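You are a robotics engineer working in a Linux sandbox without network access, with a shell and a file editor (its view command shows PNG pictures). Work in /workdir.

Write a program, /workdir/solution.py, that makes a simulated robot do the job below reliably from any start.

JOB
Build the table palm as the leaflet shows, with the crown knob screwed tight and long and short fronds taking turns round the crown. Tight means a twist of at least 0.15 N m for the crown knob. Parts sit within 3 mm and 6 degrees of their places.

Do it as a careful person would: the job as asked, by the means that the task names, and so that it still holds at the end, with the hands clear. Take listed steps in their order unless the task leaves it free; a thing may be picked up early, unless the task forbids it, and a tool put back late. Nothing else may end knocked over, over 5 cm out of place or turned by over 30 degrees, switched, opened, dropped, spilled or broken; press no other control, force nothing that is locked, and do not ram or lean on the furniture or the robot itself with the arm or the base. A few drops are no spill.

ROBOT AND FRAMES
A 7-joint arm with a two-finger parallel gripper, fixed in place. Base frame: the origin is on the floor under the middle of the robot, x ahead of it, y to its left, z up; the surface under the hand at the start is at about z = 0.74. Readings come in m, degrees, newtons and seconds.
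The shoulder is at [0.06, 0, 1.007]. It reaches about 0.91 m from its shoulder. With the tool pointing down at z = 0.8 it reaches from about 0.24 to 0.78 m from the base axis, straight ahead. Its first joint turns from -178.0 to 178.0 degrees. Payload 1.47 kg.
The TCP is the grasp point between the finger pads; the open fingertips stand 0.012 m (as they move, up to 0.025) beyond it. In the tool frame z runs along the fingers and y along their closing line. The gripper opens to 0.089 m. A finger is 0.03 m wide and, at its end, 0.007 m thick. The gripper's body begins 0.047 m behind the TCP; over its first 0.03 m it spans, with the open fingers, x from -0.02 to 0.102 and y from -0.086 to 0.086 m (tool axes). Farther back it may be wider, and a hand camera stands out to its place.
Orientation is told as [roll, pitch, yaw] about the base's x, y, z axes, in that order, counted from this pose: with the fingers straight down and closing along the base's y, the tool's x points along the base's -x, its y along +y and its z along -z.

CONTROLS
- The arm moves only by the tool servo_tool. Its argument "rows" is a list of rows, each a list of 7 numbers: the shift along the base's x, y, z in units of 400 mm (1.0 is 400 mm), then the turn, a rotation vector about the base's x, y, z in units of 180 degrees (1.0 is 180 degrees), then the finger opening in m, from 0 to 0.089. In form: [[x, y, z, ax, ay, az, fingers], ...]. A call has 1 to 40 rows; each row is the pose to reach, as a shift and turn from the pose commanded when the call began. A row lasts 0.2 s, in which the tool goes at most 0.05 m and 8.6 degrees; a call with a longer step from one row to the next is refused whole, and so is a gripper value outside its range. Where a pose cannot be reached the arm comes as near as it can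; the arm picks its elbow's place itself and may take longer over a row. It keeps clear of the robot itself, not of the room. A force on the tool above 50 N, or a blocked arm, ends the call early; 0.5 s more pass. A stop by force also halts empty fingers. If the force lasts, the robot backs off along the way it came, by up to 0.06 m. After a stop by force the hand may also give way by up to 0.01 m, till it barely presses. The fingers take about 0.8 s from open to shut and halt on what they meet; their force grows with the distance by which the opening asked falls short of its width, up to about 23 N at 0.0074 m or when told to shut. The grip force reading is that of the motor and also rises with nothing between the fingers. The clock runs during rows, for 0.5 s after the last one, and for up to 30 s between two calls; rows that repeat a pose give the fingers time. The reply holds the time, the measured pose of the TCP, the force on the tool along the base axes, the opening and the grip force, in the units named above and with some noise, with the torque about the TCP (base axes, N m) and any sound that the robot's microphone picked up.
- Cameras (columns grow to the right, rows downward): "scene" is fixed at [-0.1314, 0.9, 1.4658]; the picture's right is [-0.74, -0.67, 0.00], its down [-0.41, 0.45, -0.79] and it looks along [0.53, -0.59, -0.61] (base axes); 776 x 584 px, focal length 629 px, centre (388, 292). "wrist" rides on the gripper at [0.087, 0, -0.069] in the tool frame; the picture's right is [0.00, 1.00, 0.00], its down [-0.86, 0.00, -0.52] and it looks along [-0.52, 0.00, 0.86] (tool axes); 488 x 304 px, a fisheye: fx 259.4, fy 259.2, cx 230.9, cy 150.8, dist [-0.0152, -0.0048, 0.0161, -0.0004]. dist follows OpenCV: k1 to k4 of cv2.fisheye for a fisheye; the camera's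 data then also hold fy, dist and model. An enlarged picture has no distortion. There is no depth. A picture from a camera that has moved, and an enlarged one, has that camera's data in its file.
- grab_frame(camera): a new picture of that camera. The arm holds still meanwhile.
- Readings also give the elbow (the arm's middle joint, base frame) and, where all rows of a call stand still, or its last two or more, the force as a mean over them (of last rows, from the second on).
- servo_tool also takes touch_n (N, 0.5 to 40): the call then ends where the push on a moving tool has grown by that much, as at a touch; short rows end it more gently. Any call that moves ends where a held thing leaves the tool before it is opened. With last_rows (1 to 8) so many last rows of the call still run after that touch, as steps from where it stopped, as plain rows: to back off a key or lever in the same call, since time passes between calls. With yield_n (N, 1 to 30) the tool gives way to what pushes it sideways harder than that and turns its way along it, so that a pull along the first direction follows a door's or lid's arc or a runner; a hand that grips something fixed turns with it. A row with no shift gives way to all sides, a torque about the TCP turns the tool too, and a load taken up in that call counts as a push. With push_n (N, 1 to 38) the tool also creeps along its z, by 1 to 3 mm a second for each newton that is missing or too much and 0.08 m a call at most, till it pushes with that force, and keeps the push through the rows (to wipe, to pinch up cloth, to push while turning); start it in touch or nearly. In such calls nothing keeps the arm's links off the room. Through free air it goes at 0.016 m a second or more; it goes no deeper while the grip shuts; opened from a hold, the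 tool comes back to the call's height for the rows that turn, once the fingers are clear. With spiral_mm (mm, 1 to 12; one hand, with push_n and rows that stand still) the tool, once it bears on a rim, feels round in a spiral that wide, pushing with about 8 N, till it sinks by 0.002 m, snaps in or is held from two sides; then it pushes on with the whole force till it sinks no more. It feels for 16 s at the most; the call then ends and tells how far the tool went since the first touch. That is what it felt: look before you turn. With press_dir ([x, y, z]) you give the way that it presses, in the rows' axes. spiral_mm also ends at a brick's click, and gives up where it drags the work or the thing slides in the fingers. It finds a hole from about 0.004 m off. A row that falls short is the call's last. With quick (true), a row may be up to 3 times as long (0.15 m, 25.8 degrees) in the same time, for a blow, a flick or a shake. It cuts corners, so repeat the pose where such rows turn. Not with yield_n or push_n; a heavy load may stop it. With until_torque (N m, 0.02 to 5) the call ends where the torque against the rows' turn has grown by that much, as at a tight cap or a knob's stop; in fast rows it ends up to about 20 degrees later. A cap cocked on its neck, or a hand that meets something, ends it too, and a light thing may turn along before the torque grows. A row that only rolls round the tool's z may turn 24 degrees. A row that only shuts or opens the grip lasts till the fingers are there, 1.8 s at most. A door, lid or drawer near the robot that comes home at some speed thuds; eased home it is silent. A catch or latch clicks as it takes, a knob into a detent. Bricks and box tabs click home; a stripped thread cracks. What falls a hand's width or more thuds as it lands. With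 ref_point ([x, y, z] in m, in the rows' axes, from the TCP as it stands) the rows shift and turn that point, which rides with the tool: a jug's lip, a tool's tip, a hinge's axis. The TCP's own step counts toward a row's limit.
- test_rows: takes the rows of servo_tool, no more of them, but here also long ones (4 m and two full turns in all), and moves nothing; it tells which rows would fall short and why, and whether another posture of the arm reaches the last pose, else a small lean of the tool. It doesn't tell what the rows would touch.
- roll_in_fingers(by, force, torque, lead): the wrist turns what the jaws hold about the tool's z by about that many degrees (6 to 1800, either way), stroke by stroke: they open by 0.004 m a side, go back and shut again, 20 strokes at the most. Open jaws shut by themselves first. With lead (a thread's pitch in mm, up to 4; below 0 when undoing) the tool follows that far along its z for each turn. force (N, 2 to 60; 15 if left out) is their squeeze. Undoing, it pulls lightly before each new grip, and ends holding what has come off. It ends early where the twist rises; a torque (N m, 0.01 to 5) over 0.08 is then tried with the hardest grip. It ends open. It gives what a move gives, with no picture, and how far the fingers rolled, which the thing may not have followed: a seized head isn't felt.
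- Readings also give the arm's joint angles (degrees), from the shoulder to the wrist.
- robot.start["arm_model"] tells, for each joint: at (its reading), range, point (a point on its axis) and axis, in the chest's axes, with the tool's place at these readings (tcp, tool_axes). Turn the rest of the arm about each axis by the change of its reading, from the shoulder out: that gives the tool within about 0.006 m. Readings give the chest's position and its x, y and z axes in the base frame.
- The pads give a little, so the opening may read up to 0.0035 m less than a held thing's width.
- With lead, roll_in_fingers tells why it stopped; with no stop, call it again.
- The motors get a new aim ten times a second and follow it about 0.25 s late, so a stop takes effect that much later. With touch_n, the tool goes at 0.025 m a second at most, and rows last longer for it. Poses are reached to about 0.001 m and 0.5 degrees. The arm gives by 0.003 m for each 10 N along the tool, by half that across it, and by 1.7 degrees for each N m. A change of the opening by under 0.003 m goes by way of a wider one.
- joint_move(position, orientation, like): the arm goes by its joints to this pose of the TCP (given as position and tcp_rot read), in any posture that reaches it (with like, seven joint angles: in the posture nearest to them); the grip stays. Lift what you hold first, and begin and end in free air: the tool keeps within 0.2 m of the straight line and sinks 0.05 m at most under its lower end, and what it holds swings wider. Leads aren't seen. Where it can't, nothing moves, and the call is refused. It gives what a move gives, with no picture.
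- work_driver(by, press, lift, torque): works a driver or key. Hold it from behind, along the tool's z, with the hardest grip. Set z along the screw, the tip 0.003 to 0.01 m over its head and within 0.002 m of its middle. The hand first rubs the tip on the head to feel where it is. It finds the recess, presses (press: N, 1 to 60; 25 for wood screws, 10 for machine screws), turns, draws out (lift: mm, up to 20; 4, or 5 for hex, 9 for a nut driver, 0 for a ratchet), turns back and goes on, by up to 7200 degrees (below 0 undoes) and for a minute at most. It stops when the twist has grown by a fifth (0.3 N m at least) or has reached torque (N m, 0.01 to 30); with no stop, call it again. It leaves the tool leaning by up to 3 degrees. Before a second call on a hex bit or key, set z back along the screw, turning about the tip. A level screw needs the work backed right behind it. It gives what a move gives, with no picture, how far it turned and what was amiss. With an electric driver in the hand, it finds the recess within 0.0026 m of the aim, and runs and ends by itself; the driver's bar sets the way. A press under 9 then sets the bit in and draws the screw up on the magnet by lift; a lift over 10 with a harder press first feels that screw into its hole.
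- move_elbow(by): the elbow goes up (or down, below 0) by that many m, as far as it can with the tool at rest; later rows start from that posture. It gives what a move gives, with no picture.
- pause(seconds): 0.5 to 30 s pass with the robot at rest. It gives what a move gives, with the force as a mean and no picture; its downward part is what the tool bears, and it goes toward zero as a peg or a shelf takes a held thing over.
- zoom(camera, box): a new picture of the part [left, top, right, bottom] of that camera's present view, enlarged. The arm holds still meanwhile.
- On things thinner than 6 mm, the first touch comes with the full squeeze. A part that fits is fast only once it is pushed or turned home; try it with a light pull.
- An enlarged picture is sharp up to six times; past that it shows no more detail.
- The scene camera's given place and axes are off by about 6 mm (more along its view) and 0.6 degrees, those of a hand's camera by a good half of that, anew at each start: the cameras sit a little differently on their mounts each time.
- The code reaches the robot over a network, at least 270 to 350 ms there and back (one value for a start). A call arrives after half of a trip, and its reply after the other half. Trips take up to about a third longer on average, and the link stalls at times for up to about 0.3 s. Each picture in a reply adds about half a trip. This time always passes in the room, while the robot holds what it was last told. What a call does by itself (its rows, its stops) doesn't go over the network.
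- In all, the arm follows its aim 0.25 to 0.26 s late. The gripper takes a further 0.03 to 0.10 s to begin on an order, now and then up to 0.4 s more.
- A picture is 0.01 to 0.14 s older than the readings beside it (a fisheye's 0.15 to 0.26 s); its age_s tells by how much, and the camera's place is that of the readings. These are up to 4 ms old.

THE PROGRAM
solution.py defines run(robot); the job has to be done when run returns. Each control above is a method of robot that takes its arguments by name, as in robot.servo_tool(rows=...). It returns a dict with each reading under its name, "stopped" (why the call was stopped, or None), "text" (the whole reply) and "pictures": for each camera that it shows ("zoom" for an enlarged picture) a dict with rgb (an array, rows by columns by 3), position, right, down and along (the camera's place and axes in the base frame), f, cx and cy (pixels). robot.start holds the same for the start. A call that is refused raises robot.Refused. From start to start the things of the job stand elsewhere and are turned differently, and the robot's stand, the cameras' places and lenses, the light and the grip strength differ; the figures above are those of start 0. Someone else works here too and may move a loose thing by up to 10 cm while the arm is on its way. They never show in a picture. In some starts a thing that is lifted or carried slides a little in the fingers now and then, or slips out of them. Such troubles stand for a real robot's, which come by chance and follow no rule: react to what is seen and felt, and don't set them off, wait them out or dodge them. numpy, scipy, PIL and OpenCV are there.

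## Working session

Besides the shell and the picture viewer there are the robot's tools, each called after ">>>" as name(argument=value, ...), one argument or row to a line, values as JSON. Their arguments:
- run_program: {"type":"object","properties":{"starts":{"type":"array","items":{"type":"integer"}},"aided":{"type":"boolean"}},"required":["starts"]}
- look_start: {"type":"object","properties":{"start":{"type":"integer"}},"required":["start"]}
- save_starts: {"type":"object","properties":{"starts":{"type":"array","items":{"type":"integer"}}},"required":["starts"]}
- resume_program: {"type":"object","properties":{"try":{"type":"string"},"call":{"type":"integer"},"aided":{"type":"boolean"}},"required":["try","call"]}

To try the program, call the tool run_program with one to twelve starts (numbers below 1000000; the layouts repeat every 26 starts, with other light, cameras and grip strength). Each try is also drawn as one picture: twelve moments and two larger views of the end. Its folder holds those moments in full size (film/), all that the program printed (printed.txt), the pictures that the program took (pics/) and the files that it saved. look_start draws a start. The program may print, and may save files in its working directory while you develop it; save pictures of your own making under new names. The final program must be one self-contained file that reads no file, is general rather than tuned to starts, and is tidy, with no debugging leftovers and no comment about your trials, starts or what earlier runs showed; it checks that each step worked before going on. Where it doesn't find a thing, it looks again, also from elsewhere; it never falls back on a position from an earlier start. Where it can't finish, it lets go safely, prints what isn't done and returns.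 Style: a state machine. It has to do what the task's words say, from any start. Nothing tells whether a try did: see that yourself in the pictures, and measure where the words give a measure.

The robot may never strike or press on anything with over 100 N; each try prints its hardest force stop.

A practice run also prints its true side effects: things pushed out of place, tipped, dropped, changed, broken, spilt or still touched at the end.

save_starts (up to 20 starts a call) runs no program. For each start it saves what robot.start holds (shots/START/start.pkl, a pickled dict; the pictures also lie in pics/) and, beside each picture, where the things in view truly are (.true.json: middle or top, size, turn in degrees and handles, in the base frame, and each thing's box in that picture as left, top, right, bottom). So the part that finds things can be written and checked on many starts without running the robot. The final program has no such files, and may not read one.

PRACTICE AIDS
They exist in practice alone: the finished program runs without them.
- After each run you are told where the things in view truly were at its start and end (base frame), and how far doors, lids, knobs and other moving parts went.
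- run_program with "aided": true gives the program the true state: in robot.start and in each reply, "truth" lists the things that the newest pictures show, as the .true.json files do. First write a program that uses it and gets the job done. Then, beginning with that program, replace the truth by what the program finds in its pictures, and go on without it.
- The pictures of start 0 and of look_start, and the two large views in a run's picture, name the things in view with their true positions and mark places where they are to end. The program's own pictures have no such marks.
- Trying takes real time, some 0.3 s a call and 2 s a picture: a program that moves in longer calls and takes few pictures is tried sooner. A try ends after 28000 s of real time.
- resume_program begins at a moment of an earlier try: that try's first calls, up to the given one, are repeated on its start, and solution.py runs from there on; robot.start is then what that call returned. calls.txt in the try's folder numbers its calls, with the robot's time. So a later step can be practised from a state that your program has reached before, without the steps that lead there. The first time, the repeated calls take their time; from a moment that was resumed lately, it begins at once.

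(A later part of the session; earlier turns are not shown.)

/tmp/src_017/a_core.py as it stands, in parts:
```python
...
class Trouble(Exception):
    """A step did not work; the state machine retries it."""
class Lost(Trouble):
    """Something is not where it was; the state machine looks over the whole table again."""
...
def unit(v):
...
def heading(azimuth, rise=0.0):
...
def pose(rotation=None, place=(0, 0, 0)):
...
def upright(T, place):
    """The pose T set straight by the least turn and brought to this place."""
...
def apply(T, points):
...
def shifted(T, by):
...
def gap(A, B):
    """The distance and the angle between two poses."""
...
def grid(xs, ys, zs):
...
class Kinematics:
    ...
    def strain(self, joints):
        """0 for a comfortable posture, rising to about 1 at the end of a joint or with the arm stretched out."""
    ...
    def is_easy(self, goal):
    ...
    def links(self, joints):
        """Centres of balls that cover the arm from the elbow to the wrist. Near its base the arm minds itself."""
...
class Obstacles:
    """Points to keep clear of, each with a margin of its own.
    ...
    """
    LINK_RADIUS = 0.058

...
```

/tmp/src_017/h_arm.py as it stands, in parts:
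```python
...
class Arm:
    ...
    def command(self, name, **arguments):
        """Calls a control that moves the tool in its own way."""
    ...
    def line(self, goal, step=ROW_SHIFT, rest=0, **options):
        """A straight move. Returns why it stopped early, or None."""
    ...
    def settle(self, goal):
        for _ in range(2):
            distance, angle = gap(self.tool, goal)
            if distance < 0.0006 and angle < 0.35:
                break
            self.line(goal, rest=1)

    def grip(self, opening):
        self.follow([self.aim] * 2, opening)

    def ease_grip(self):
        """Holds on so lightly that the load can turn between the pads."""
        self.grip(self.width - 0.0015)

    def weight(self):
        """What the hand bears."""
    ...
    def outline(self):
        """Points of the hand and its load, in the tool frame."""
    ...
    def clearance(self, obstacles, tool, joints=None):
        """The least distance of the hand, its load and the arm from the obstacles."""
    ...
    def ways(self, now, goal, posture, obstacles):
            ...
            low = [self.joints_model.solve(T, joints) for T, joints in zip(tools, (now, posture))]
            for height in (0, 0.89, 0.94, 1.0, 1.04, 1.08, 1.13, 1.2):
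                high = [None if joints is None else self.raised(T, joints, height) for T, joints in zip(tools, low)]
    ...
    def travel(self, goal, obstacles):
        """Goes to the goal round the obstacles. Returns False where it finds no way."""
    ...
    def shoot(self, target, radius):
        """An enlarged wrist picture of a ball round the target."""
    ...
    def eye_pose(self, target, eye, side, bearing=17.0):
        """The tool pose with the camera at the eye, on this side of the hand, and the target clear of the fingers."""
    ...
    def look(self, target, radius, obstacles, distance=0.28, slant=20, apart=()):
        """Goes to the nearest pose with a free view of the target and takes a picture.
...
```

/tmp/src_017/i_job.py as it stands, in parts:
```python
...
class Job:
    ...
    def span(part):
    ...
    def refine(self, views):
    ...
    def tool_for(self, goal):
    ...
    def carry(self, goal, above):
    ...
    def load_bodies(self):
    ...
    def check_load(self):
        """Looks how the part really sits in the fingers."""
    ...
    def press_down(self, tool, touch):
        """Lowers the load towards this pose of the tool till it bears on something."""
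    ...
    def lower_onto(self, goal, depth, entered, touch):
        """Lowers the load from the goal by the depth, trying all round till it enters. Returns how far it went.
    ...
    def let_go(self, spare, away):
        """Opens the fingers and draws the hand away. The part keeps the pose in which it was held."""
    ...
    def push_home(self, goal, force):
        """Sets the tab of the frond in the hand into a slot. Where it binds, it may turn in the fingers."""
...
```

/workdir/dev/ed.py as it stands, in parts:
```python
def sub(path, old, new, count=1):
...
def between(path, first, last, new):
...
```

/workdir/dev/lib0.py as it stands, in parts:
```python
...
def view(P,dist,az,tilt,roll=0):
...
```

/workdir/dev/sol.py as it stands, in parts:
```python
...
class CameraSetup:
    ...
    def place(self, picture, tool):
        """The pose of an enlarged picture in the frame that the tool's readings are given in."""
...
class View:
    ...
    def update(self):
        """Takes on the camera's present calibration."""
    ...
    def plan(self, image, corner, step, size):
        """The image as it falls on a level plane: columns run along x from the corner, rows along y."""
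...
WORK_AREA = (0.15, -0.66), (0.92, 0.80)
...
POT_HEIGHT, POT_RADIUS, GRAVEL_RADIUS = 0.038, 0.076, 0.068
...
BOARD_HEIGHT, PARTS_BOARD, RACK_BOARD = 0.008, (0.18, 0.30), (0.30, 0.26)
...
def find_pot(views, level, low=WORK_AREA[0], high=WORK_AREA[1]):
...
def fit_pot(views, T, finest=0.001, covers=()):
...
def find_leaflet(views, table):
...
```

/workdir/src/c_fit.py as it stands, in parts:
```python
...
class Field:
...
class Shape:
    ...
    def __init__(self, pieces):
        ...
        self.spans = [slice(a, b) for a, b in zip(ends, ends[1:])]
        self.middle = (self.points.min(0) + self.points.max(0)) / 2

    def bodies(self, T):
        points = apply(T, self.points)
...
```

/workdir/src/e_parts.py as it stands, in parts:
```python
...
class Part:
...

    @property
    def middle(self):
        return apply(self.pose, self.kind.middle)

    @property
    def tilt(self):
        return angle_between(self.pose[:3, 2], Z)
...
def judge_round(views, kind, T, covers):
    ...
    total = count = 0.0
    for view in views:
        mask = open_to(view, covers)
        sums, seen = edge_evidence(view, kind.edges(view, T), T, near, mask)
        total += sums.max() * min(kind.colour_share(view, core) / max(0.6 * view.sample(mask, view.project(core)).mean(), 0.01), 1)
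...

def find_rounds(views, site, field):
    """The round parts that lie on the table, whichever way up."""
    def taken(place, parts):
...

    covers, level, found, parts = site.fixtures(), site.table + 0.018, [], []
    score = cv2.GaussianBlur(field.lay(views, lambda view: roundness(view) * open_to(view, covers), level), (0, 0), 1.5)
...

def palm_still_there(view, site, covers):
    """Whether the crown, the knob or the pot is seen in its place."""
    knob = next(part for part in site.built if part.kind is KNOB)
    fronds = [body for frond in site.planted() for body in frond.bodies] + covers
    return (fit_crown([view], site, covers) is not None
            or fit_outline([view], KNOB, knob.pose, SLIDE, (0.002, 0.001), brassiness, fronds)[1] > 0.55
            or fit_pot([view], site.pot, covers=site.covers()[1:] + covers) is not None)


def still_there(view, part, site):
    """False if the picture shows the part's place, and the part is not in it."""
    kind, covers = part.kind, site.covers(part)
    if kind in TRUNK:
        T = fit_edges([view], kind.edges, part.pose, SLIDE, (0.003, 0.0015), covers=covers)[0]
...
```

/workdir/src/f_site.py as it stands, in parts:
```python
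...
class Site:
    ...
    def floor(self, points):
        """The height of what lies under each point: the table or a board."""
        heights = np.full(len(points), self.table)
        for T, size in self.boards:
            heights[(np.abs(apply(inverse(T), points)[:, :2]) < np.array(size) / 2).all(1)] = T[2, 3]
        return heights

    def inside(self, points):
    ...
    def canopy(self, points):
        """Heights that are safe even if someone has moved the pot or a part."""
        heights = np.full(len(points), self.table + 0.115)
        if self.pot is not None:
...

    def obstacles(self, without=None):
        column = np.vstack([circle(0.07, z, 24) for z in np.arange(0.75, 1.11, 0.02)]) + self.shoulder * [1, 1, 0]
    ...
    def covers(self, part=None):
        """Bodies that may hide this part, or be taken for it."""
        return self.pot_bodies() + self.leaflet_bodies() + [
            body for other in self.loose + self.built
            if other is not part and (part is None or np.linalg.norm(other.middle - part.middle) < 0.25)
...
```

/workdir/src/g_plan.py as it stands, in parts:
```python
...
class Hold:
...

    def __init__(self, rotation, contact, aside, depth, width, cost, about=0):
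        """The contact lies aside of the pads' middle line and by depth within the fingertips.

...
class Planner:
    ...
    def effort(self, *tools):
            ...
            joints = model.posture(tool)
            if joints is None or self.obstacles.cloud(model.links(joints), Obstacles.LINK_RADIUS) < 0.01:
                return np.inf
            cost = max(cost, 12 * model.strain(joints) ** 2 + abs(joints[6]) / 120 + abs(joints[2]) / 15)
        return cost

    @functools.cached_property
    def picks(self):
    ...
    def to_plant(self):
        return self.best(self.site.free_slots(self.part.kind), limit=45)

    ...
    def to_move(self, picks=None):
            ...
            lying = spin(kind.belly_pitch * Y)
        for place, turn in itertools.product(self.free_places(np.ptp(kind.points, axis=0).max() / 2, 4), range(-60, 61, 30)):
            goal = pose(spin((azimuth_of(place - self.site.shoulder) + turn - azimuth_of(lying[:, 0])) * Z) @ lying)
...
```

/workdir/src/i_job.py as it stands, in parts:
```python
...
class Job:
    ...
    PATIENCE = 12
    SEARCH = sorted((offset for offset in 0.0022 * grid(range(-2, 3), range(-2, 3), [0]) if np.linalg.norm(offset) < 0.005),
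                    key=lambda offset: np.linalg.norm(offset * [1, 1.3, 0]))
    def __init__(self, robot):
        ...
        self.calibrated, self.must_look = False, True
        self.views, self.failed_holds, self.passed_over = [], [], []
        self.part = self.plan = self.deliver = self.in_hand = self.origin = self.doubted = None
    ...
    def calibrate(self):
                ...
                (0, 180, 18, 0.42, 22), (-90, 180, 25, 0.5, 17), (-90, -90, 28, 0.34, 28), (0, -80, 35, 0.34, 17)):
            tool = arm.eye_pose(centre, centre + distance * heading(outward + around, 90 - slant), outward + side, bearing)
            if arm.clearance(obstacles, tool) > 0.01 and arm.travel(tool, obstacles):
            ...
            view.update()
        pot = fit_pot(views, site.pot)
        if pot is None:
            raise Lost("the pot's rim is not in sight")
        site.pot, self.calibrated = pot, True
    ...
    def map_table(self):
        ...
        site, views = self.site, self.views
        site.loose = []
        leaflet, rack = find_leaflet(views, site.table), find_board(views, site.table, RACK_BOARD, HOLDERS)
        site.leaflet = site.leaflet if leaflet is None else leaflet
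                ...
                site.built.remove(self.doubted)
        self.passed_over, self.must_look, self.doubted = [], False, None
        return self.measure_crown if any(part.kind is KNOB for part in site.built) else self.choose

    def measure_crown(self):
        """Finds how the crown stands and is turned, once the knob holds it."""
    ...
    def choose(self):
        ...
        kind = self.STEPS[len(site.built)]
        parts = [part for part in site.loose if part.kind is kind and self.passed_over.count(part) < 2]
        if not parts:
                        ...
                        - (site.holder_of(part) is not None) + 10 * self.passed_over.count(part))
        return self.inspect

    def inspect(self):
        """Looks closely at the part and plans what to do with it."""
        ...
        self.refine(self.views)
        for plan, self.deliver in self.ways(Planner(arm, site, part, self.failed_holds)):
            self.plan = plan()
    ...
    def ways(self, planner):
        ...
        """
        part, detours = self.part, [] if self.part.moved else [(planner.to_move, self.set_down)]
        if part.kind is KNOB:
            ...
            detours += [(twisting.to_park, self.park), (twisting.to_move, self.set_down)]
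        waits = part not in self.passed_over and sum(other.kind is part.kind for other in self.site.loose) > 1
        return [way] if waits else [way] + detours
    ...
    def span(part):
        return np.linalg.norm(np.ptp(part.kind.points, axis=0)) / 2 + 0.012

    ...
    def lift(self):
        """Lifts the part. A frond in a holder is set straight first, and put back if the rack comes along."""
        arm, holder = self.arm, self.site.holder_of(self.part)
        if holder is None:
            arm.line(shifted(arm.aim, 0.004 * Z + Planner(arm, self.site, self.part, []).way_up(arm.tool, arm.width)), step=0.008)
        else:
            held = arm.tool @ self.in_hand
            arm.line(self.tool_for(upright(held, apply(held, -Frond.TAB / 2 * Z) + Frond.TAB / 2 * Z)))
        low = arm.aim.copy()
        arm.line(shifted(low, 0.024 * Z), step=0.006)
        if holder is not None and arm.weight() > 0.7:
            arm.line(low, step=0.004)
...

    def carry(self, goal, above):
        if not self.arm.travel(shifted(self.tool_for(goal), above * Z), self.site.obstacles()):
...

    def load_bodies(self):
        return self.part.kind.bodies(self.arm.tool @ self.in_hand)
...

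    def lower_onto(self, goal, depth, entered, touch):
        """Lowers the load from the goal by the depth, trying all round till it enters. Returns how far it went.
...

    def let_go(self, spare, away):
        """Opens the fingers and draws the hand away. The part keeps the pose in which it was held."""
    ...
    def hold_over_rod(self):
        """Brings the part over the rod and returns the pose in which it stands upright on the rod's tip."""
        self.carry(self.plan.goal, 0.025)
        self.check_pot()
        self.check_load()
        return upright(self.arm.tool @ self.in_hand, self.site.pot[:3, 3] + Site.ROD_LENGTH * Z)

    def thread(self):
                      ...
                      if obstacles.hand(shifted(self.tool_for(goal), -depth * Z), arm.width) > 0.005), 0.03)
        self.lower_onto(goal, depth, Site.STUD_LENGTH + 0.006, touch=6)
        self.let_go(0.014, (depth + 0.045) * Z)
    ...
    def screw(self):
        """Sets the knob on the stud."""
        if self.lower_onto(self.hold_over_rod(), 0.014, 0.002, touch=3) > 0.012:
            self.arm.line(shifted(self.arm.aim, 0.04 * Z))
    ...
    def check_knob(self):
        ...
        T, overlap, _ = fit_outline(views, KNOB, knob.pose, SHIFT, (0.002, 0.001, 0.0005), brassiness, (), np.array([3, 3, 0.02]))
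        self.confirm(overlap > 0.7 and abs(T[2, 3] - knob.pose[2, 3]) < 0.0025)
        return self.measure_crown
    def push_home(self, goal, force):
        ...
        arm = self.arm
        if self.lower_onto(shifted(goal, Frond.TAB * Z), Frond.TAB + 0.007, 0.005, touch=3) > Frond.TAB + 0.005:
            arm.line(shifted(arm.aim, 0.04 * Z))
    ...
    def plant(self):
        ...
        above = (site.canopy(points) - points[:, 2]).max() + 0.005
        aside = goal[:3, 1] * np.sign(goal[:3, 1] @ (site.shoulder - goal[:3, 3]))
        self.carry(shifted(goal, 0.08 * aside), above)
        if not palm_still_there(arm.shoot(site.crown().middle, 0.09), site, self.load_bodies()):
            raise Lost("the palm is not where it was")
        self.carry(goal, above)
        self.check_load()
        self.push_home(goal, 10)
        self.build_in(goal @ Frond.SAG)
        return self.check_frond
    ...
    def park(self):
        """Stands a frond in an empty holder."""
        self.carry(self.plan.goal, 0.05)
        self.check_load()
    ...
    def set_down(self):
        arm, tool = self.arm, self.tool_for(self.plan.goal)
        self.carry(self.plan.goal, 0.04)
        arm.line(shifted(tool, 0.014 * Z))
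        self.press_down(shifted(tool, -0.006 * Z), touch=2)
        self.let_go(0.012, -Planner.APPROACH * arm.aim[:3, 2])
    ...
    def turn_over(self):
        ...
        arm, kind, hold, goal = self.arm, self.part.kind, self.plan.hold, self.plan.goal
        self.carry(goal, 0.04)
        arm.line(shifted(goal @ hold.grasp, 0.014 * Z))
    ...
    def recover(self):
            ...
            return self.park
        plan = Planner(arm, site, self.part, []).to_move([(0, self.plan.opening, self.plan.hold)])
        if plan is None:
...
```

```bash
cd /workdir; export OMP_NUM_THREADS=1; python - <<'E'
import sys;sys.path.insert(0,'dev')
from ed import *
f='src/a_core.py'
sub(f,'LINK_RADIUS = 0.058','LINK_RADIUS = 0.065')
f='src/e_parts.py'
sub(f,'''def find_rounds(views, site, field):
    """The round parts that lie on the table, whichever way up."""''','''def find_rounds(views, site, field, ground, covers):
    """The round parts that lie at about the height of the ground, whichever way up."""''')
sub(f,'covers, level, found, parts = site.fixtures(), site.table + 0.018, [], []','level, found, parts = ground + 0.018, [], []')
between(f,'def palm_still_there(','def still_there(','''def palm_still_there(view, site, covers):
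    """Whether the crown, or else the knob or the pot, is seen in its place."""
    T = fit_crown([view], site, covers)
    if T is not None:
        return np.less(gap(T, site.crown().pose), (0.002, 3)).all()
    knob = next(part for part in site.built if part.kind is KNOB)
    fronds = [body for frond in site.planted() for body in frond.bodies] + covers
    T, overlap, _ = fit_outline([view], KNOB, knob.pose, SLIDE, (0.002, 0.001), brassiness, fronds)
    pot = fit_pot([view], site.pot, covers=site.covers()[1:] + covers)
    return (overlap > 0.55 and gap(T, knob.pose)[0] < 0.003) or (pot is not None and gap(pot, site.pot)[0] < 0.002)


''')
f='src/f_site.py'
sub(f,'''each point: the table or a board."""''','''each point: the table, a board or the gravel."""''')
sub(f,'''.all(1)] = T[2, 3]
''','''.all(1)] = T[2, 3]
        heights[np.linalg.norm(points[:, :2] - self.pot[:2, 3], axis=1) < GRAVEL_RADIUS] = self.pot[2, 3]
''')
between(f,'        heights = np.full(len(points), self.table + 0.115)','    def obstacles(','''        heights = np.full(len(points), self.table + (0.04 if self.loose else 0.115))
        tops = [(part.middle, 0.1 + part.kind.reach, apply(part.pose, part.kind.points)[:, 2].max()) for part in self.loose]
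        if self.pot is not None:
            tops.append((self.pot[:3, 3], 0.25 if self.planted() else 0.135,
                         max([self.pot[2, 3] + self.ROD_LENGTH] + [part.cloud[:, 2].max() for part in self.built])))
        for middle, radius, top in tops:
            heights = np.maximum(heights, (top + 0.008) * (np.linalg.norm(points[:, :2] - middle[:2], axis=1) < radius))
        return heights

''')
sub(f,'''        return self.pot_bodies() + self.leaflet_bodies() + [
            body for other''','''        in_pot = part in self.loose and self.floor(part.middle[None])[0] == self.pot[2, 3]
        return self.pot_bodies()[int(in_pot):] + self.leaflet_bodies() + [
            body for other''')
f='src/c_fit.py'
sub(f,'''self.points.max(0)) / 2
''','''self.points.max(0)) / 2
        self.reach = np.linalg.norm(self.points - self.middle, axis=1).max()
''')
f='src/g_plan.py'
between(f,'            if joints is None or self.obstacles.cloud(model.links','        return cost\n\n    @functools','''            room = -1 if joints is None else self.obstacles.cloud(model.links(joints), Obstacles.LINK_RADIUS)
            if room < 0.005:
                return np.inf
            cost = max(cost, 12 * model.strain(joints) ** 2 + abs(joints[6]) / 120 + abs(joints[2]) / 15 + tightness(room / 4))
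''')
sub(f,'''        return self.best(self.site.free_slots(self.part.kind), limit=45)''','''        return self.best(self.site.free_slots(self.part.kind), limit=55,
                         onward=lambda hold, goal: [shifted(goal @ hold.grasp, 0.03 * Z)])''')
sub(f,"self.free_places(np.ptp(kind.points, axis=0).max() / 2, 4)","self.free_places(kind.reach, 4)")
f='src/h_arm.py'
sub(f,'self.width - 0.0015','self.width - 0.0022')
sub(f,'(0, 0.89, 0.94, 1.0,','(0, 0.82, 0.85, 0.89, 0.94, 1.0,')
f='src/i_job.py'
between(f,'    SEARCH = sorted(','\n    def __init__','')
sub(f,'self.views, self.failed_holds, self.passed_over = [], [], []','self.views, self.failed_holds, self.passed_over, self.empty_places = [], [], [], []')
between(f,'            tool = arm.eye_pose(centre, centre + distance','        for view in views:\n            view.update()\n        gravel','''            tools = (arm.eye_pose(centre, centre + far * heading(outward + around, 90 - share * slant), outward + side, bearing)
                     for share, far in ((1, distance), (0.6, distance), (0.6, 0.36), (0.2, 0.38)))
            if any(arm.clearance(obstacles, tool) > 0.01 and arm.travel(tool, obstacles) for tool in tools):
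                views.append(arm.shoot(centre, 0.09))
''')
sub(f,'''        pot = fit_pot(views, site.pot)
        if pot is None:
            raise Lost("the pot's rim''','''        pot = find_pot(views, gravel, centre - 0.15, centre + 0.15)
        pot = None if pot is None else fit_pot(views, pot)
        if pot is None:
            raise Lost("the pot's rim''')
between(f,'        site.loose = []\n        leaflet, rack','        self.passed_over, self.must_look','''        site.loose, site.boards = [], []
        leaflet, rack = find_leaflet(views, site.table), find_board(views, site.table, RACK_BOARD)
        site.leaflet = site.leaflet if leaflet is None else leaflet
        if rack is not None:
            site.set_rack(rack)
        boards = [(site.rack, RACK_BOARD), (find_board(views, site.table, PARTS_BOARD), PARTS_BOARD)]
        site.boards = [(T, size) for T, size in boards if T is not None]
        if any(self.missing(kind) for kind in ROUNDS):
            gravel = site.pot[:3, 3]
            site.loose = (find_rounds(views, site, Field(*WORK_AREA, 0.002), site.table, site.fixtures())
                          + find_rounds(views, site, Field(gravel - 0.07, gravel + 0.07, 0.002), gravel[2], site.fixtures()[1:]))
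        site.loose += find_fronds(views, site, Field(*WORK_AREA, 0.004), site.covers())
        if rack is not None:
            site.set_rack(site.rack)
        if self.doubted is not None and self.missing(self.doubted.kind) <= sum(
                part.kind is self.doubted.kind and part.is_sure for part in site.loose):
            site.built.remove(self.doubted)
        self.doubted = None
        site.loose = [part for part in site.loose if part.is_sure or self.missing(part.kind) > sum(
            other.kind is part.kind and self.trust(other) > self.trust(part) for other in site.loose)]
''')
sub(f,'self.passed_over, self.must_look, self.doubted = [], False, None','self.passed_over, self.must_look = [], False')
sub(f,'''    def measure_crown(self):''','''    def missing(self, kind):
        """How many parts of this kind are not known to be built in."""
        return self.STEPS.count(kind) - sum(part.kind is kind and part is not self.doubted for part in self.site.built)

    def trust(self, part):
        """Less for a part at a place where a close look has shown none before."""
        return part.quality - sum(np.linalg.norm(part.middle - place) < 0.03 for place in self.empty_places)

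    def measure_crown(self):''')
between(f,'        parts = [part for part in site.loose if part.kind is kind and self.passed_over','        return self.inspect\n\n    def inspect','''        parts = [part for part in site.loose if self.passed_over.count(part) < 2]
        parts = [part for part in parts if part.kind is kind] or [
            part for part in parts if {part.kind, kind} <= set(ROUNDS) and part.kind.tints is kind.tints and not part.inspected]
        if not parts:
            raise Lost(f"no {kind.name} is in sight and in reach")
        self.part = min(parts, key=lambda part: np.linalg.norm(part.middle - self.arm.tool[:3, 3]) - 3 * part.pose[2, 2]
                        - (site.holder_of(part) is not None) + 10 * self.passed_over.count(part) - 7 * min(self.trust(part), 0.9))
''')
between(f,'        for _ in range(2):\n            self.views.append(arm.look(part.middle','        for plan, self.deliver in','''        for _ in range(2):
            self.views.append(arm.look(part.middle, self.span(part), obstacles, 0.28, 25, self.views))
        self.empty_places.append(part.middle)
        if isinstance(part.kind, Round):
            found = identify(self.views, site, part.middle, 0.012, site.covers(part), range(15, 180, 15))
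            if found is None:
                raise Lost(f"the {part.kind.name} is not where it was")
            part.kind, part.pose, part.inspected = found.kind, found.pose, True
        self.refine(self.views)
        self.empty_places.pop()
        if part.kind is not self.STEPS[len(site.built)]:
            return self.choose
''')
between(f,'        part, detours = self.part','        waits = part not in','''        part, arm, site = self.part, self.arm, self.site
        detours = [] if part.moved else [(planner.to_move, self.set_down)]
        if isinstance(part.kind, Round):
            way = (planner.to_screw, self.screw) if part.kind is KNOB else (planner.to_thread, self.thread)
            turning = Planner(arm, site, part, self.failed_holds, holds=turning_holds(part.kind)).to_stand, self.set_down
            way, detours = (way, detours + [turning]) if part.tilt < 30 else (turning, [])
        else:
            twisting = Planner(arm, site, part, self.failed_holds, levelling(part))
            detours += [(twisting.to_park, self.park), (twisting.to_move, self.set_down)]
            if part.pose[2, 2] < -0.3:
                way = planner.to_turn_over, self.turn_over
            elif abs(part.pose[2, 1]) > 0.7:
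                way = planner.to_park, self.park
            else:
                way, detours = (planner.to_plant, self.plant), [(planner.to_park, self.park)] + detours
''')
sub(f,'sum(other.kind is part.kind for other in self.site.loose) > 1','sum(other.kind is part.kind for other in site.loose) > 1')
sub(f,'return np.linalg.norm(np.ptp(part.kind.points, axis=0)) / 2 + 0.012','return part.kind.reach + 0.022')
sub(f,'''        arm, holder = self.arm, self.site.holder_of(self.part)
        if holder is None:
            arm.line(shifted(arm.aim, 0.004 * Z + Planner(arm, self.site, self.part, []).way_up(arm.tool, arm.width)), step=0.008)
        else:
            held = arm.tool @ self.in_hand
            arm.line(self.tool_for(upright(held, apply(held, -Frond.TAB / 2 * Z) + Frond.TAB / 2 * Z)))
''','''        arm, part = self.arm, self.part
        stands = isinstance(part.kind, Frond) and (part.tilt < 9 or self.site.holder_of(part) is not None)
        if stands:
            held = arm.tool @ self.in_hand
            arm.line(self.tool_for(upright(held, apply(held, -Frond.TAB / 2 * Z) + Frond.TAB / 2 * Z)))
        else:
            arm.line(shifted(arm.aim, 0.004 * Z + Planner(arm, self.site, part).way_up(arm.tool, arm.width)), step=0.008)
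''')
sub(f,'if holder is not None and arm.weight() > 0.7','if stands and arm.weight() > 0.7')
between(f,'    def carry(self','    def load_bodies','''    def carry(self, *goals):
        """Carries the load to the first of these poses that the arm finds a way to."""
        obstacles = self.site.obstacles()
        if not any(self.arm.travel(self.tool_for(goal), obstacles) for goal in goals):
            raise Trouble(f"there is no way to where the {self.part.kind.name} is to go")

    def carry_low(self):
        """Brings the load near to the pot before it is raised, so that it has not far to fall."""
        arm, site = self.arm, self.site
        away, obstacles = (arm.aim[:3, 3] - site.pot[:3, 3]) * [1, 1, 0], site.obstacles()
        for distance, rise in itertools.product(np.arange(0.16, np.linalg.norm(away) - 0.05, 0.02), (0, 0.02)):
            tool = pose(self.tool_for(self.plan.goal)[:3, :3], arm.aim[:3, 3] - away + distance * unit(away) + rise * Z)
            points = apply(tool, arm.outline())
            if ((points[:, 2] > site.canopy(points)).all() and arm.joints_model.is_easy(tool)
                    and all(arm.clearance(obstacles, shifted(tool, height * Z)) > 0.02 for height in (0, 0.08, 0.16))):
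                arm.travel(tool, obstacles)
                return

''')
between(f,'    def lower_onto(','    def let_go(','''    def lower_onto(self, goal, depth, entered, touch, play):
        """Lowers the load from the goal by the depth, trying where the opening most likely is. Returns how far it went.

        It has entered where it goes deeper than was to be expected of a miss, or than it did elsewhere.
        play tells how far off it may be and still enter; a push from the side tells which way it is off.
        """
        arm, start, tries = self.arm, self.tool_for(goal), []
        offsets = 0.0003 * grid(range(-20, 21), range(-20, 21), [0]).reshape(41, 41, 3)
        belief = (1 + (np.linalg.norm(offsets, axis=2) / 0.002) ** 2) ** -2.5

        def probe(offset):
            height = max(0.012, 0.004 - min(tries, default=[0])[0]) * Z
            if tries:
                arm.line(shifted(arm.aim, (start[2, 3] - arm.aim[2, 3]) * Z + height), step=0.008)
            arm.line(shifted(start, offset + height))
            arm.settle(shifted(start, offset + height))
            self.press_down(shifted(start, offset - depth * Z), touch)
            return start[2, 3] - arm.tool[2, 3]

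        for count in range(18):
            offset = offsets.reshape(-1, 3)[cv2.GaussianBlur(belief, (0, 0), play / 0.0006).argmax()]
            tries.append((probe(offset), count, offset))
            if tries[-1][0] > min(entered, min(tries)[0] + entered + 0.002):
                return tries[-1][0]
            if max(tries)[0] > min(tries)[0] + entered + 0.002:
                return probe(max(tries)[2])
            arm.command("pause", seconds=0.8)
            beside, push = offsets - (arm.tool[:3, 3] - start[:3, 3]) * [1, 1, 0], arm.force * [1, 1, 0]
            belief *= 1 - 0.95 * np.exp(-(np.linalg.norm(beside, axis=2) / play) ** 4)
            if np.linalg.norm(push) > 0.8:
                belief *= 1 + 5 * np.exp(-(np.linalg.norm(beside - 1.2 * play * unit(push), axis=2) / play) ** 2)
        arm.line(shifted(arm.aim, 0.03 * Z))
        raise Lost(f"the {self.part.kind.name} does not go in")

''')
sub(f,'''        self.carry(self.plan.goal, 0.025)
''','''        self.carry_low()
        self.carry(shifted(self.plan.goal, 0.025 * Z))
''')
sub(f,'Site.STUD_LENGTH + 0.006, touch=6)','Site.STUD_LENGTH + 0.006, touch=6, play=0.002)')
sub(f,'0.014, 0.002, touch=3)','0.014, 0.002, touch=3, play=0.0009)')
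sub(f,'0.005, touch=3) > Frond.TAB','0.005, touch=3, play=0.0012) > Frond.TAB')
sub(f,'knob.pose[2, 3]) < 0.0025','knob.pose[2, 3]) < 0.0042')
between(f,'        aside = goal[:3, 1] * np.sign','        self.check_load()\n        self.push_home(goal, 10)','''        aside = goal[:3, 1] * np.sign(goal[:3, 1] @ (site.shoulder - goal[:3, 3]))
        inward = unit((site.shoulder - goal[:3, 3]) * [1, 1, 0])
        self.carry(*(shifted(goal, shift + height * Z) for height in (above, 0.075)
                     for shift in (0.08 * aside, 0.05 * (aside + inward), 0.03 * aside)))
        if not palm_still_there(arm.shoot(site.crown().middle, 0.09), site, self.load_bodies()):
            raise Lost("the palm is not where it was")
        self.carry(*(shifted(goal, height * Z) for height in (above, 0.075, 0.05)))
''')
sub(f,'self.carry(self.plan.goal, 0.05)','self.carry(shifted(self.plan.goal, 0.05 * Z))')
sub(f,'''        self.carry(self.plan.goal, 0.04)
        arm.line(shifted(tool, 0.014 * Z))
        self.press_down(shifted(tool, -0.006 * Z), touch=2)''','''        self.carry(shifted(self.plan.goal, 0.04 * Z))
        arm.line(shifted(tool, 0.012 * Z))
        self.press_down(shifted(tool, -(Planner.DROP + 0.004) * Z), touch=2)''')
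sub(f,'self.carry(goal, 0.04)','self.carry(*(shifted(goal, height * Z) for height in (0.04, 0.06, 0.025)))')
sub(f,'Planner(arm, site, self.part, []).to_move','Planner(arm, site, self.part).to_move')
f='src/e_parts.py'
sub(f,'''    @property
    def tilt(self):''','''    @property
    def is_sure(self):
        return self.quality > (0.8 if self.kind is KNOB else 0.88 if isinstance(self.kind, Frond) else 0.92)

    @property
    def tilt(self):''')
E
python dev/build.py; python dev/lint.py; cat dev/s4.py | head -60
```

```text
2469 lines
unused local moved misses
unused local points bodies
unused local moved misses
unused local gravel balance
unused local paper find_leaflet
unused local levels find_leaflet
unused local light find_board
unused local slope find_board
unused local rise __init__
unused local girth __init__
unused local xx make
unused local xy make
unused local yy make
unused local slopes make
unused local direction make
unused local edges make
unused local masks guess_fronds
unused local tree find_fronds
unused local top on_trunk
unused local side on_trunk
unused local taken free_slots
unused local block obstacles
unused local surroundings best
unused local taken to_park
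unused local blade to_park
unused local shoulder free_places
unused local x to_turn_over
unused local z to_turn_over
unused local lean to_turn_over
unused local aside ways
unused local height ways
unused local higher turn_over
unused LEANING
long lines [641, 958, 973, 1109, 1117, 1162, 1255, 1493, 1630]
from off import *
from t11 import scene,desc
ims=[]
for s in map(int,sys.argv[1:]):
    site,arm,V,st=scene(s);out=[]
    k=[p for p in site.loose if p.kind is KNOB]
    if k:
        P=Planner(arm,site,k[0],[]);pl=P.to_move();out.append('knob '+desc(pl,k[0],site))
    for kind in TRUNK+[KNOB]:
        c=[p for p in site.loose if p.kind is kind]
        if c: site.loose.remove(c[0])
        site.built.append(Part(kind,pose(None,[*site.pot[:2,3],site.seat()])))
    for k in (0,2,4): site.built.append(Part(LONG,site.slots()[k]))
    part=min([p for p in site.loose if p.kind is LONG],key=lambda p:p.pose[2,2])
    if part.pose[2,2]>0: 
        part.pose=pose(spin(40*Z),[*Planner(arm,site,part,[]).free_places(.07,1)[0]])@LONG.rests[1]
    P=Planner(arm,site,part,[]);t=time.time();pl=P.to_turn_over();out.append('turn '+desc(pl,part,site)+f' {time.time()-t:.0f}s')
    im=np.full((400,250,3),255,np.uint8);px=lambda p:(int((p[0]-.1)*300),int((0.85-p[1])*300))
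    g=grid(np.arange(.1,.93,.004),np.arange(-.48,.85,.004),[0]);ins=site.inside(g);fl=site.floor(g)
    for q,a,b in zip(g,ins,fl):
        if a>0: cv2.circle(im,px(q),1,(200,200,120) if b>.741 else (220,220,220),-1)
    for q in site.obstacles().points: cv2.circle(im,px(q),0,(0,120,0),-1)
    for q in P.free_places(.07,4): cv2.circle(im,px(q),3,(255,0,0),-1)
    if pl: cv2.circle(im,px(pl.goal[:3,3]),3,(0,0,255),-1)
    ims.append(im);print(s,out,flush=True)
mont(ims,6,f'/workdir/pics/m{sys.argv[1]}.png',labels=sys.argv[1:])
```

```bash
cd /workdir; wc -l src/*.py; ls runs | tail -30; cat dev/trace.py; cat dev/dbg.py
```

```text
   269 src/a_core.py
    98 src/b_view.py
   233 src/c_fit.py
   132 src/d_find.py
   462 src/e_parts.py
   132 src/f_site.py
   304 src/g_plan.py
   259 src/h_arm.py
   579 src/i_job.py
  2468 total
015_start0
015_start10
015_start2
015_start4
015_start6
015_start8
015_start9
016_start10
016_start4
016_start6
017_start26
017_start27
017_start28
017_start29
017_start30
017_start31
017_start32
017_start33
017_start34
017_start35
017_start36
017_start37
018_start52
018_start53
018_start54
018_start55
018_start56
018_start58
018_start61
018_start62
# ---- tracing of the job (development only)
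def _short(T):
    return f"{(T[:3,3]*1000).round(1)} yaw{azimuth_of(T[:3,0]):.0f} tilt{angle_between(T[:3,2],Z):.1f}"
def _truth_near(name, p):
    T = [t for t in (_TRUTH[0] or []) if name.split()[-1] in t['name']]
    if not T: return ''
    t = min(T, key=lambda t: np.linalg.norm(p - t['centre']))
    return f" | truth d{((p - t['centre'])*1000).round(1)} yaw{t['yaw']:.0f} tilt{t['tilt']}"
def _wrap_state(name):
    f = getattr(Job, name)
    def g(self):
        TAG[0] = name; t = _time.process_time()
        note('>>', name, self.part.kind.name if self.part else '', 't', self.arm.reply['time'])
        if name == 'pick':
            h = self.plan.hold; tool = self.part.pose @ h.grasp
            note('   plan', self.deliver.__name__, f'cost {self.plan.cost:.1f} tilt {angle_between(tool[:3,2],-Z):.0f}/{angle_between((self.plan.goal@h.grasp)[:3,2],-Z):.0f} tip', (apply(h.grasp, finger_tip(h.width)*Z)*1000).round(), 'x', h.grasp[:3,0].round(1), 'goal', _short(self.plan.goal))
        _pk.dump((name, _CALLS[0], len(LOG), self.site.table, self.site.pot, self.site.leaflet, self.site.rack, self.site.boards, [(p.kind.name, p.pose) for p in self.site.loose], [(p.kind.name, p.pose) for p in self.site.built],
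                  self.part and (self.part.kind.name, self.part.pose), self.in_hand, self.plan and self.plan.goal), open('states.pkl', 'ab'))
        try: r = f(self)
        except Trouble as e:
            note('!!', name, type(e).__name__, e); raise
        if name == 'map_table':
            note('   map', sorted((p.kind.name.split()[0][:4] + p.kind.name.split()[-1][:2], round(float(p.quality), 2)) for p in self.site.loose), 'cpu', round(_time.process_time() - t))
        if name == 'measure_crown': note('   crown', _short(self.site.crown().pose), _truth_near('slotted', self.site.crown().middle))
        if name == 'pick': note('   width', self.arm.width)
        return r
    g.__name__ = name
    setattr(Job, name, g)
for _n in [n for n, f in vars(Job).items() if callable(f) and getattr(f, '__code__', None) and f.__code__.co_argcount == 1 and n not in ('run', '__init__', 'update_views', 'load_bodies', 'check_load', 'check_pot', 'hold_over_rod', 'leave_loose')]: _wrap_state(_n)
_refit, _inhand, _fit_pot, _fit_frond = refit, fit_in_hand, fit_pot, fit_frond
def refit(views, part, site):
    r = _refit(views, part, site)
    note('   refit', None if r is None else f'q{r.quality:.2f} moved {gap(r.pose, part.pose)[0]*1000:.1f} ' + _short(r.pose) + _truth_near(r.kind.name, r.middle)); return r
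def fit_in_hand(view, part, site):
    T = _inhand(view, part, site); a = inverse(view.tool)
    note('   inhand', 'prior', _truth_near(part.kind.name, part.middle), 'KEPT' if T is part.pose else '', (((a @ T)[:3,3] - (a @ part.pose)[:3,3])*1000).round(1), rotvec_of((a @ T)[:3,:3] @ (a @ part.pose)[:3,:3].T).round(1), _truth_near(part.kind.name, apply(T, part.kind.middle))); return T
def fit_pot(views, T, *a, **k):
    r = _fit_pot(views, T, *a, **k)
    if TAG[0] not in ('calibrate',): note('   pot', None if r is None else ((r[:3,3] - T[:3,3])*1000).round(1))
    return r
def fit_frond(views, frond, site, covers, cells, **o):
    r = _fit_frond(views, frond, site, covers, cells, **o)
    if TAG[0] == 'check_frond':
        d = inverse(frond.pose) @ r.pose
        note('   planted', f'q{r.quality:.2f}', (d[:3,3]*1000).round(1), rotvec_of(d[:3,:3]).round(1), _truth_near(r.kind.name, apply(_JOB[0].plan.goal, r.kind.middle)))
    return r
_fit_crown, _on_trunk, _psthere, _fit_outline = fit_crown, on_trunk, palm_still_there, fit_outline
def fit_crown(views, site, covers=()):
    r = _fit_crown(views, site, covers); c = site.crown()
    note('   crownfit', None if r is None else (((r[:3,3]-c.pose[:3,3])*1000).round(1), round(wrap(azimuth_of(r[:3,0])-azimuth_of(c.pose[:3,0])),1), _truth_near('slotted', apply(r, c.kind.middle)), 'my yaw', round(azimuth_of(r[:3,0]),1))); return r
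def on_trunk(view, part):
    r = _on_trunk(view, part); note('   on_trunk', r, round(angle_between(view.eye-part.middle, Z)), _truth_near(part.kind.name, part.middle)); return r
def fit_outline(views, shape, T, *a, **k):
    r = _fit_outline(views, shape, T, *a, **k)
    if shape is KNOB and TAG[0] in ('tighten', 'plant', 'check_knob'): note('   knobfit', ((r[0][:3,3]-T[:3,3])*1000).round(1), round(r[1],2), round(r[2],2), _truth_near('knob', apply(r[0], KNOB.middle)))
    return r
_press = Job.press_down
def _logged_press(self, tool, touch):
    r = _press(self, tool, touch); T = self.arm.tool @ self.in_hand
    note('   press', touch, 'part at', (T[:3,3]*1000).round(1), 'off', ((self.arm.tool[:3,3]-tool[:3,3])*1000).round(1), 'F', self.arm.force); return r
Job.press_down = _logged_press
_print = print
def print(*a, **k):
    if 'file' in k: _print(*a, **k)
    elif a[0].startswith('Not done'): note(*a)
_fit_holder, _weight, _ease = fit_holder, Arm.weight, Arm.ease_grip
def fit_holder(views, holder, site):
    r = _fit_holder(views, holder, site); note('   holder', None if r is None else ((r[:3,3]-holder[:3,3])*1000).round(1)); return r
def _w(self):
    r = _weight(self); note('   weight', round(r, 2)); return r
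def _e(self):
    w = self.width; _ease(self); note('   ease', w, self.width, self.reply['grasp_force'], self.force)
Arm.weight, Arm.ease_grip = _w, _e
Job.PATIENCE = 8
_JOB = [None]
def run(robot):
    _JOB[0] = Job(Spy(robot)); _JOB[0].run(); note('END', len(_JOB[0].site.built), _JOB[0].arm.reply['time'], 'cpu', round(_time.process_time()))
# ---- debug layer (development only)
import pickle as _pk, time as _time
LOG = []
TAG = ['']
_shoot = Arm.shoot
def _logged_shoot(self, target, radius):
    v = _shoot(self, target, radius)
    e = dict(tag=TAG[0], raw=v.raw, f=v.focal, c=v.centre, told=v.told, tool=v.tool, opening=v.opening, off=self.camera.offsets[-1],
             target=np.array(target), time=self.reply.get('time'), truth=_TRUTH[0], n=_CALLS[0], mount=self.camera.mount.copy(), gains=self.camera.gains.copy(), joints=self.joints.copy())
    v.index = len(LOG); LOG.append(1)
    with open('views.pkl', 'ab') as f: _pk.dump(e, f)
    return v
Arm.shoot = _logged_shoot
_TRUTH = [None]; _CALLS = [0]
def note(*a):
    with open('notes.txt', 'a') as f: print(f'[{_CALLS[0]} v{len(LOG)}]', *a, file=f)
class Spy:
    def __init__(self, robot):
        self._r = robot; self.start = robot.start; self.Refused = robot.Refused
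        _TRUTH[0] = robot.start.get('truth')
        _pk.dump(dict(robot.start), open('start.pkl', 'wb'))
    def __getattr__(self, name):
        fn = getattr(self._r, name)
        def call(**k):
            _CALLS[0] += 1
            try: r = fn(**k)
            except self._r.Refused as e:
                with open('calls.log', 'a') as f: print(_CALLS[0], name, 'REFUSED', e, file=f)
                raise
            if r.get('truth') is not None and name in ('zoom', 'grab_frame'): _TRUTH[0] = r['truth']
            with open('calls.log', 'a') as f:
                print(_CALLS[0], TAG[0], name, {a: (len(b) if a == 'rows' else b) for a, b in k.items()}, 't', r.get('time'), r.get('position'), r.get('tcp_rot'), 'F', r.get('mean force', r.get('wrist_force')), 'M', r.get('moment'), 'w', r.get('opening'), r.get('grasp_force'),
                      'STOP ' + str(r['stopped']) if r.get('stopped') else '', [l for l in r.get('text', '').split('\n') if l.split(':')[0] not in _KNOWN][:6] if name != 'zoom' else '', file=f)
            return r
        return call
_KNOWN = {'time', 'position', 'tcp_rot', 'wrist_force', 'moment', 'opening', 'grasp_force', 'joint angles', 'elbow', 'chest position', 'chest axes', 'mean force', ''}
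np.set_printoptions(precision=4, suppress=True, linewidth=200)
```

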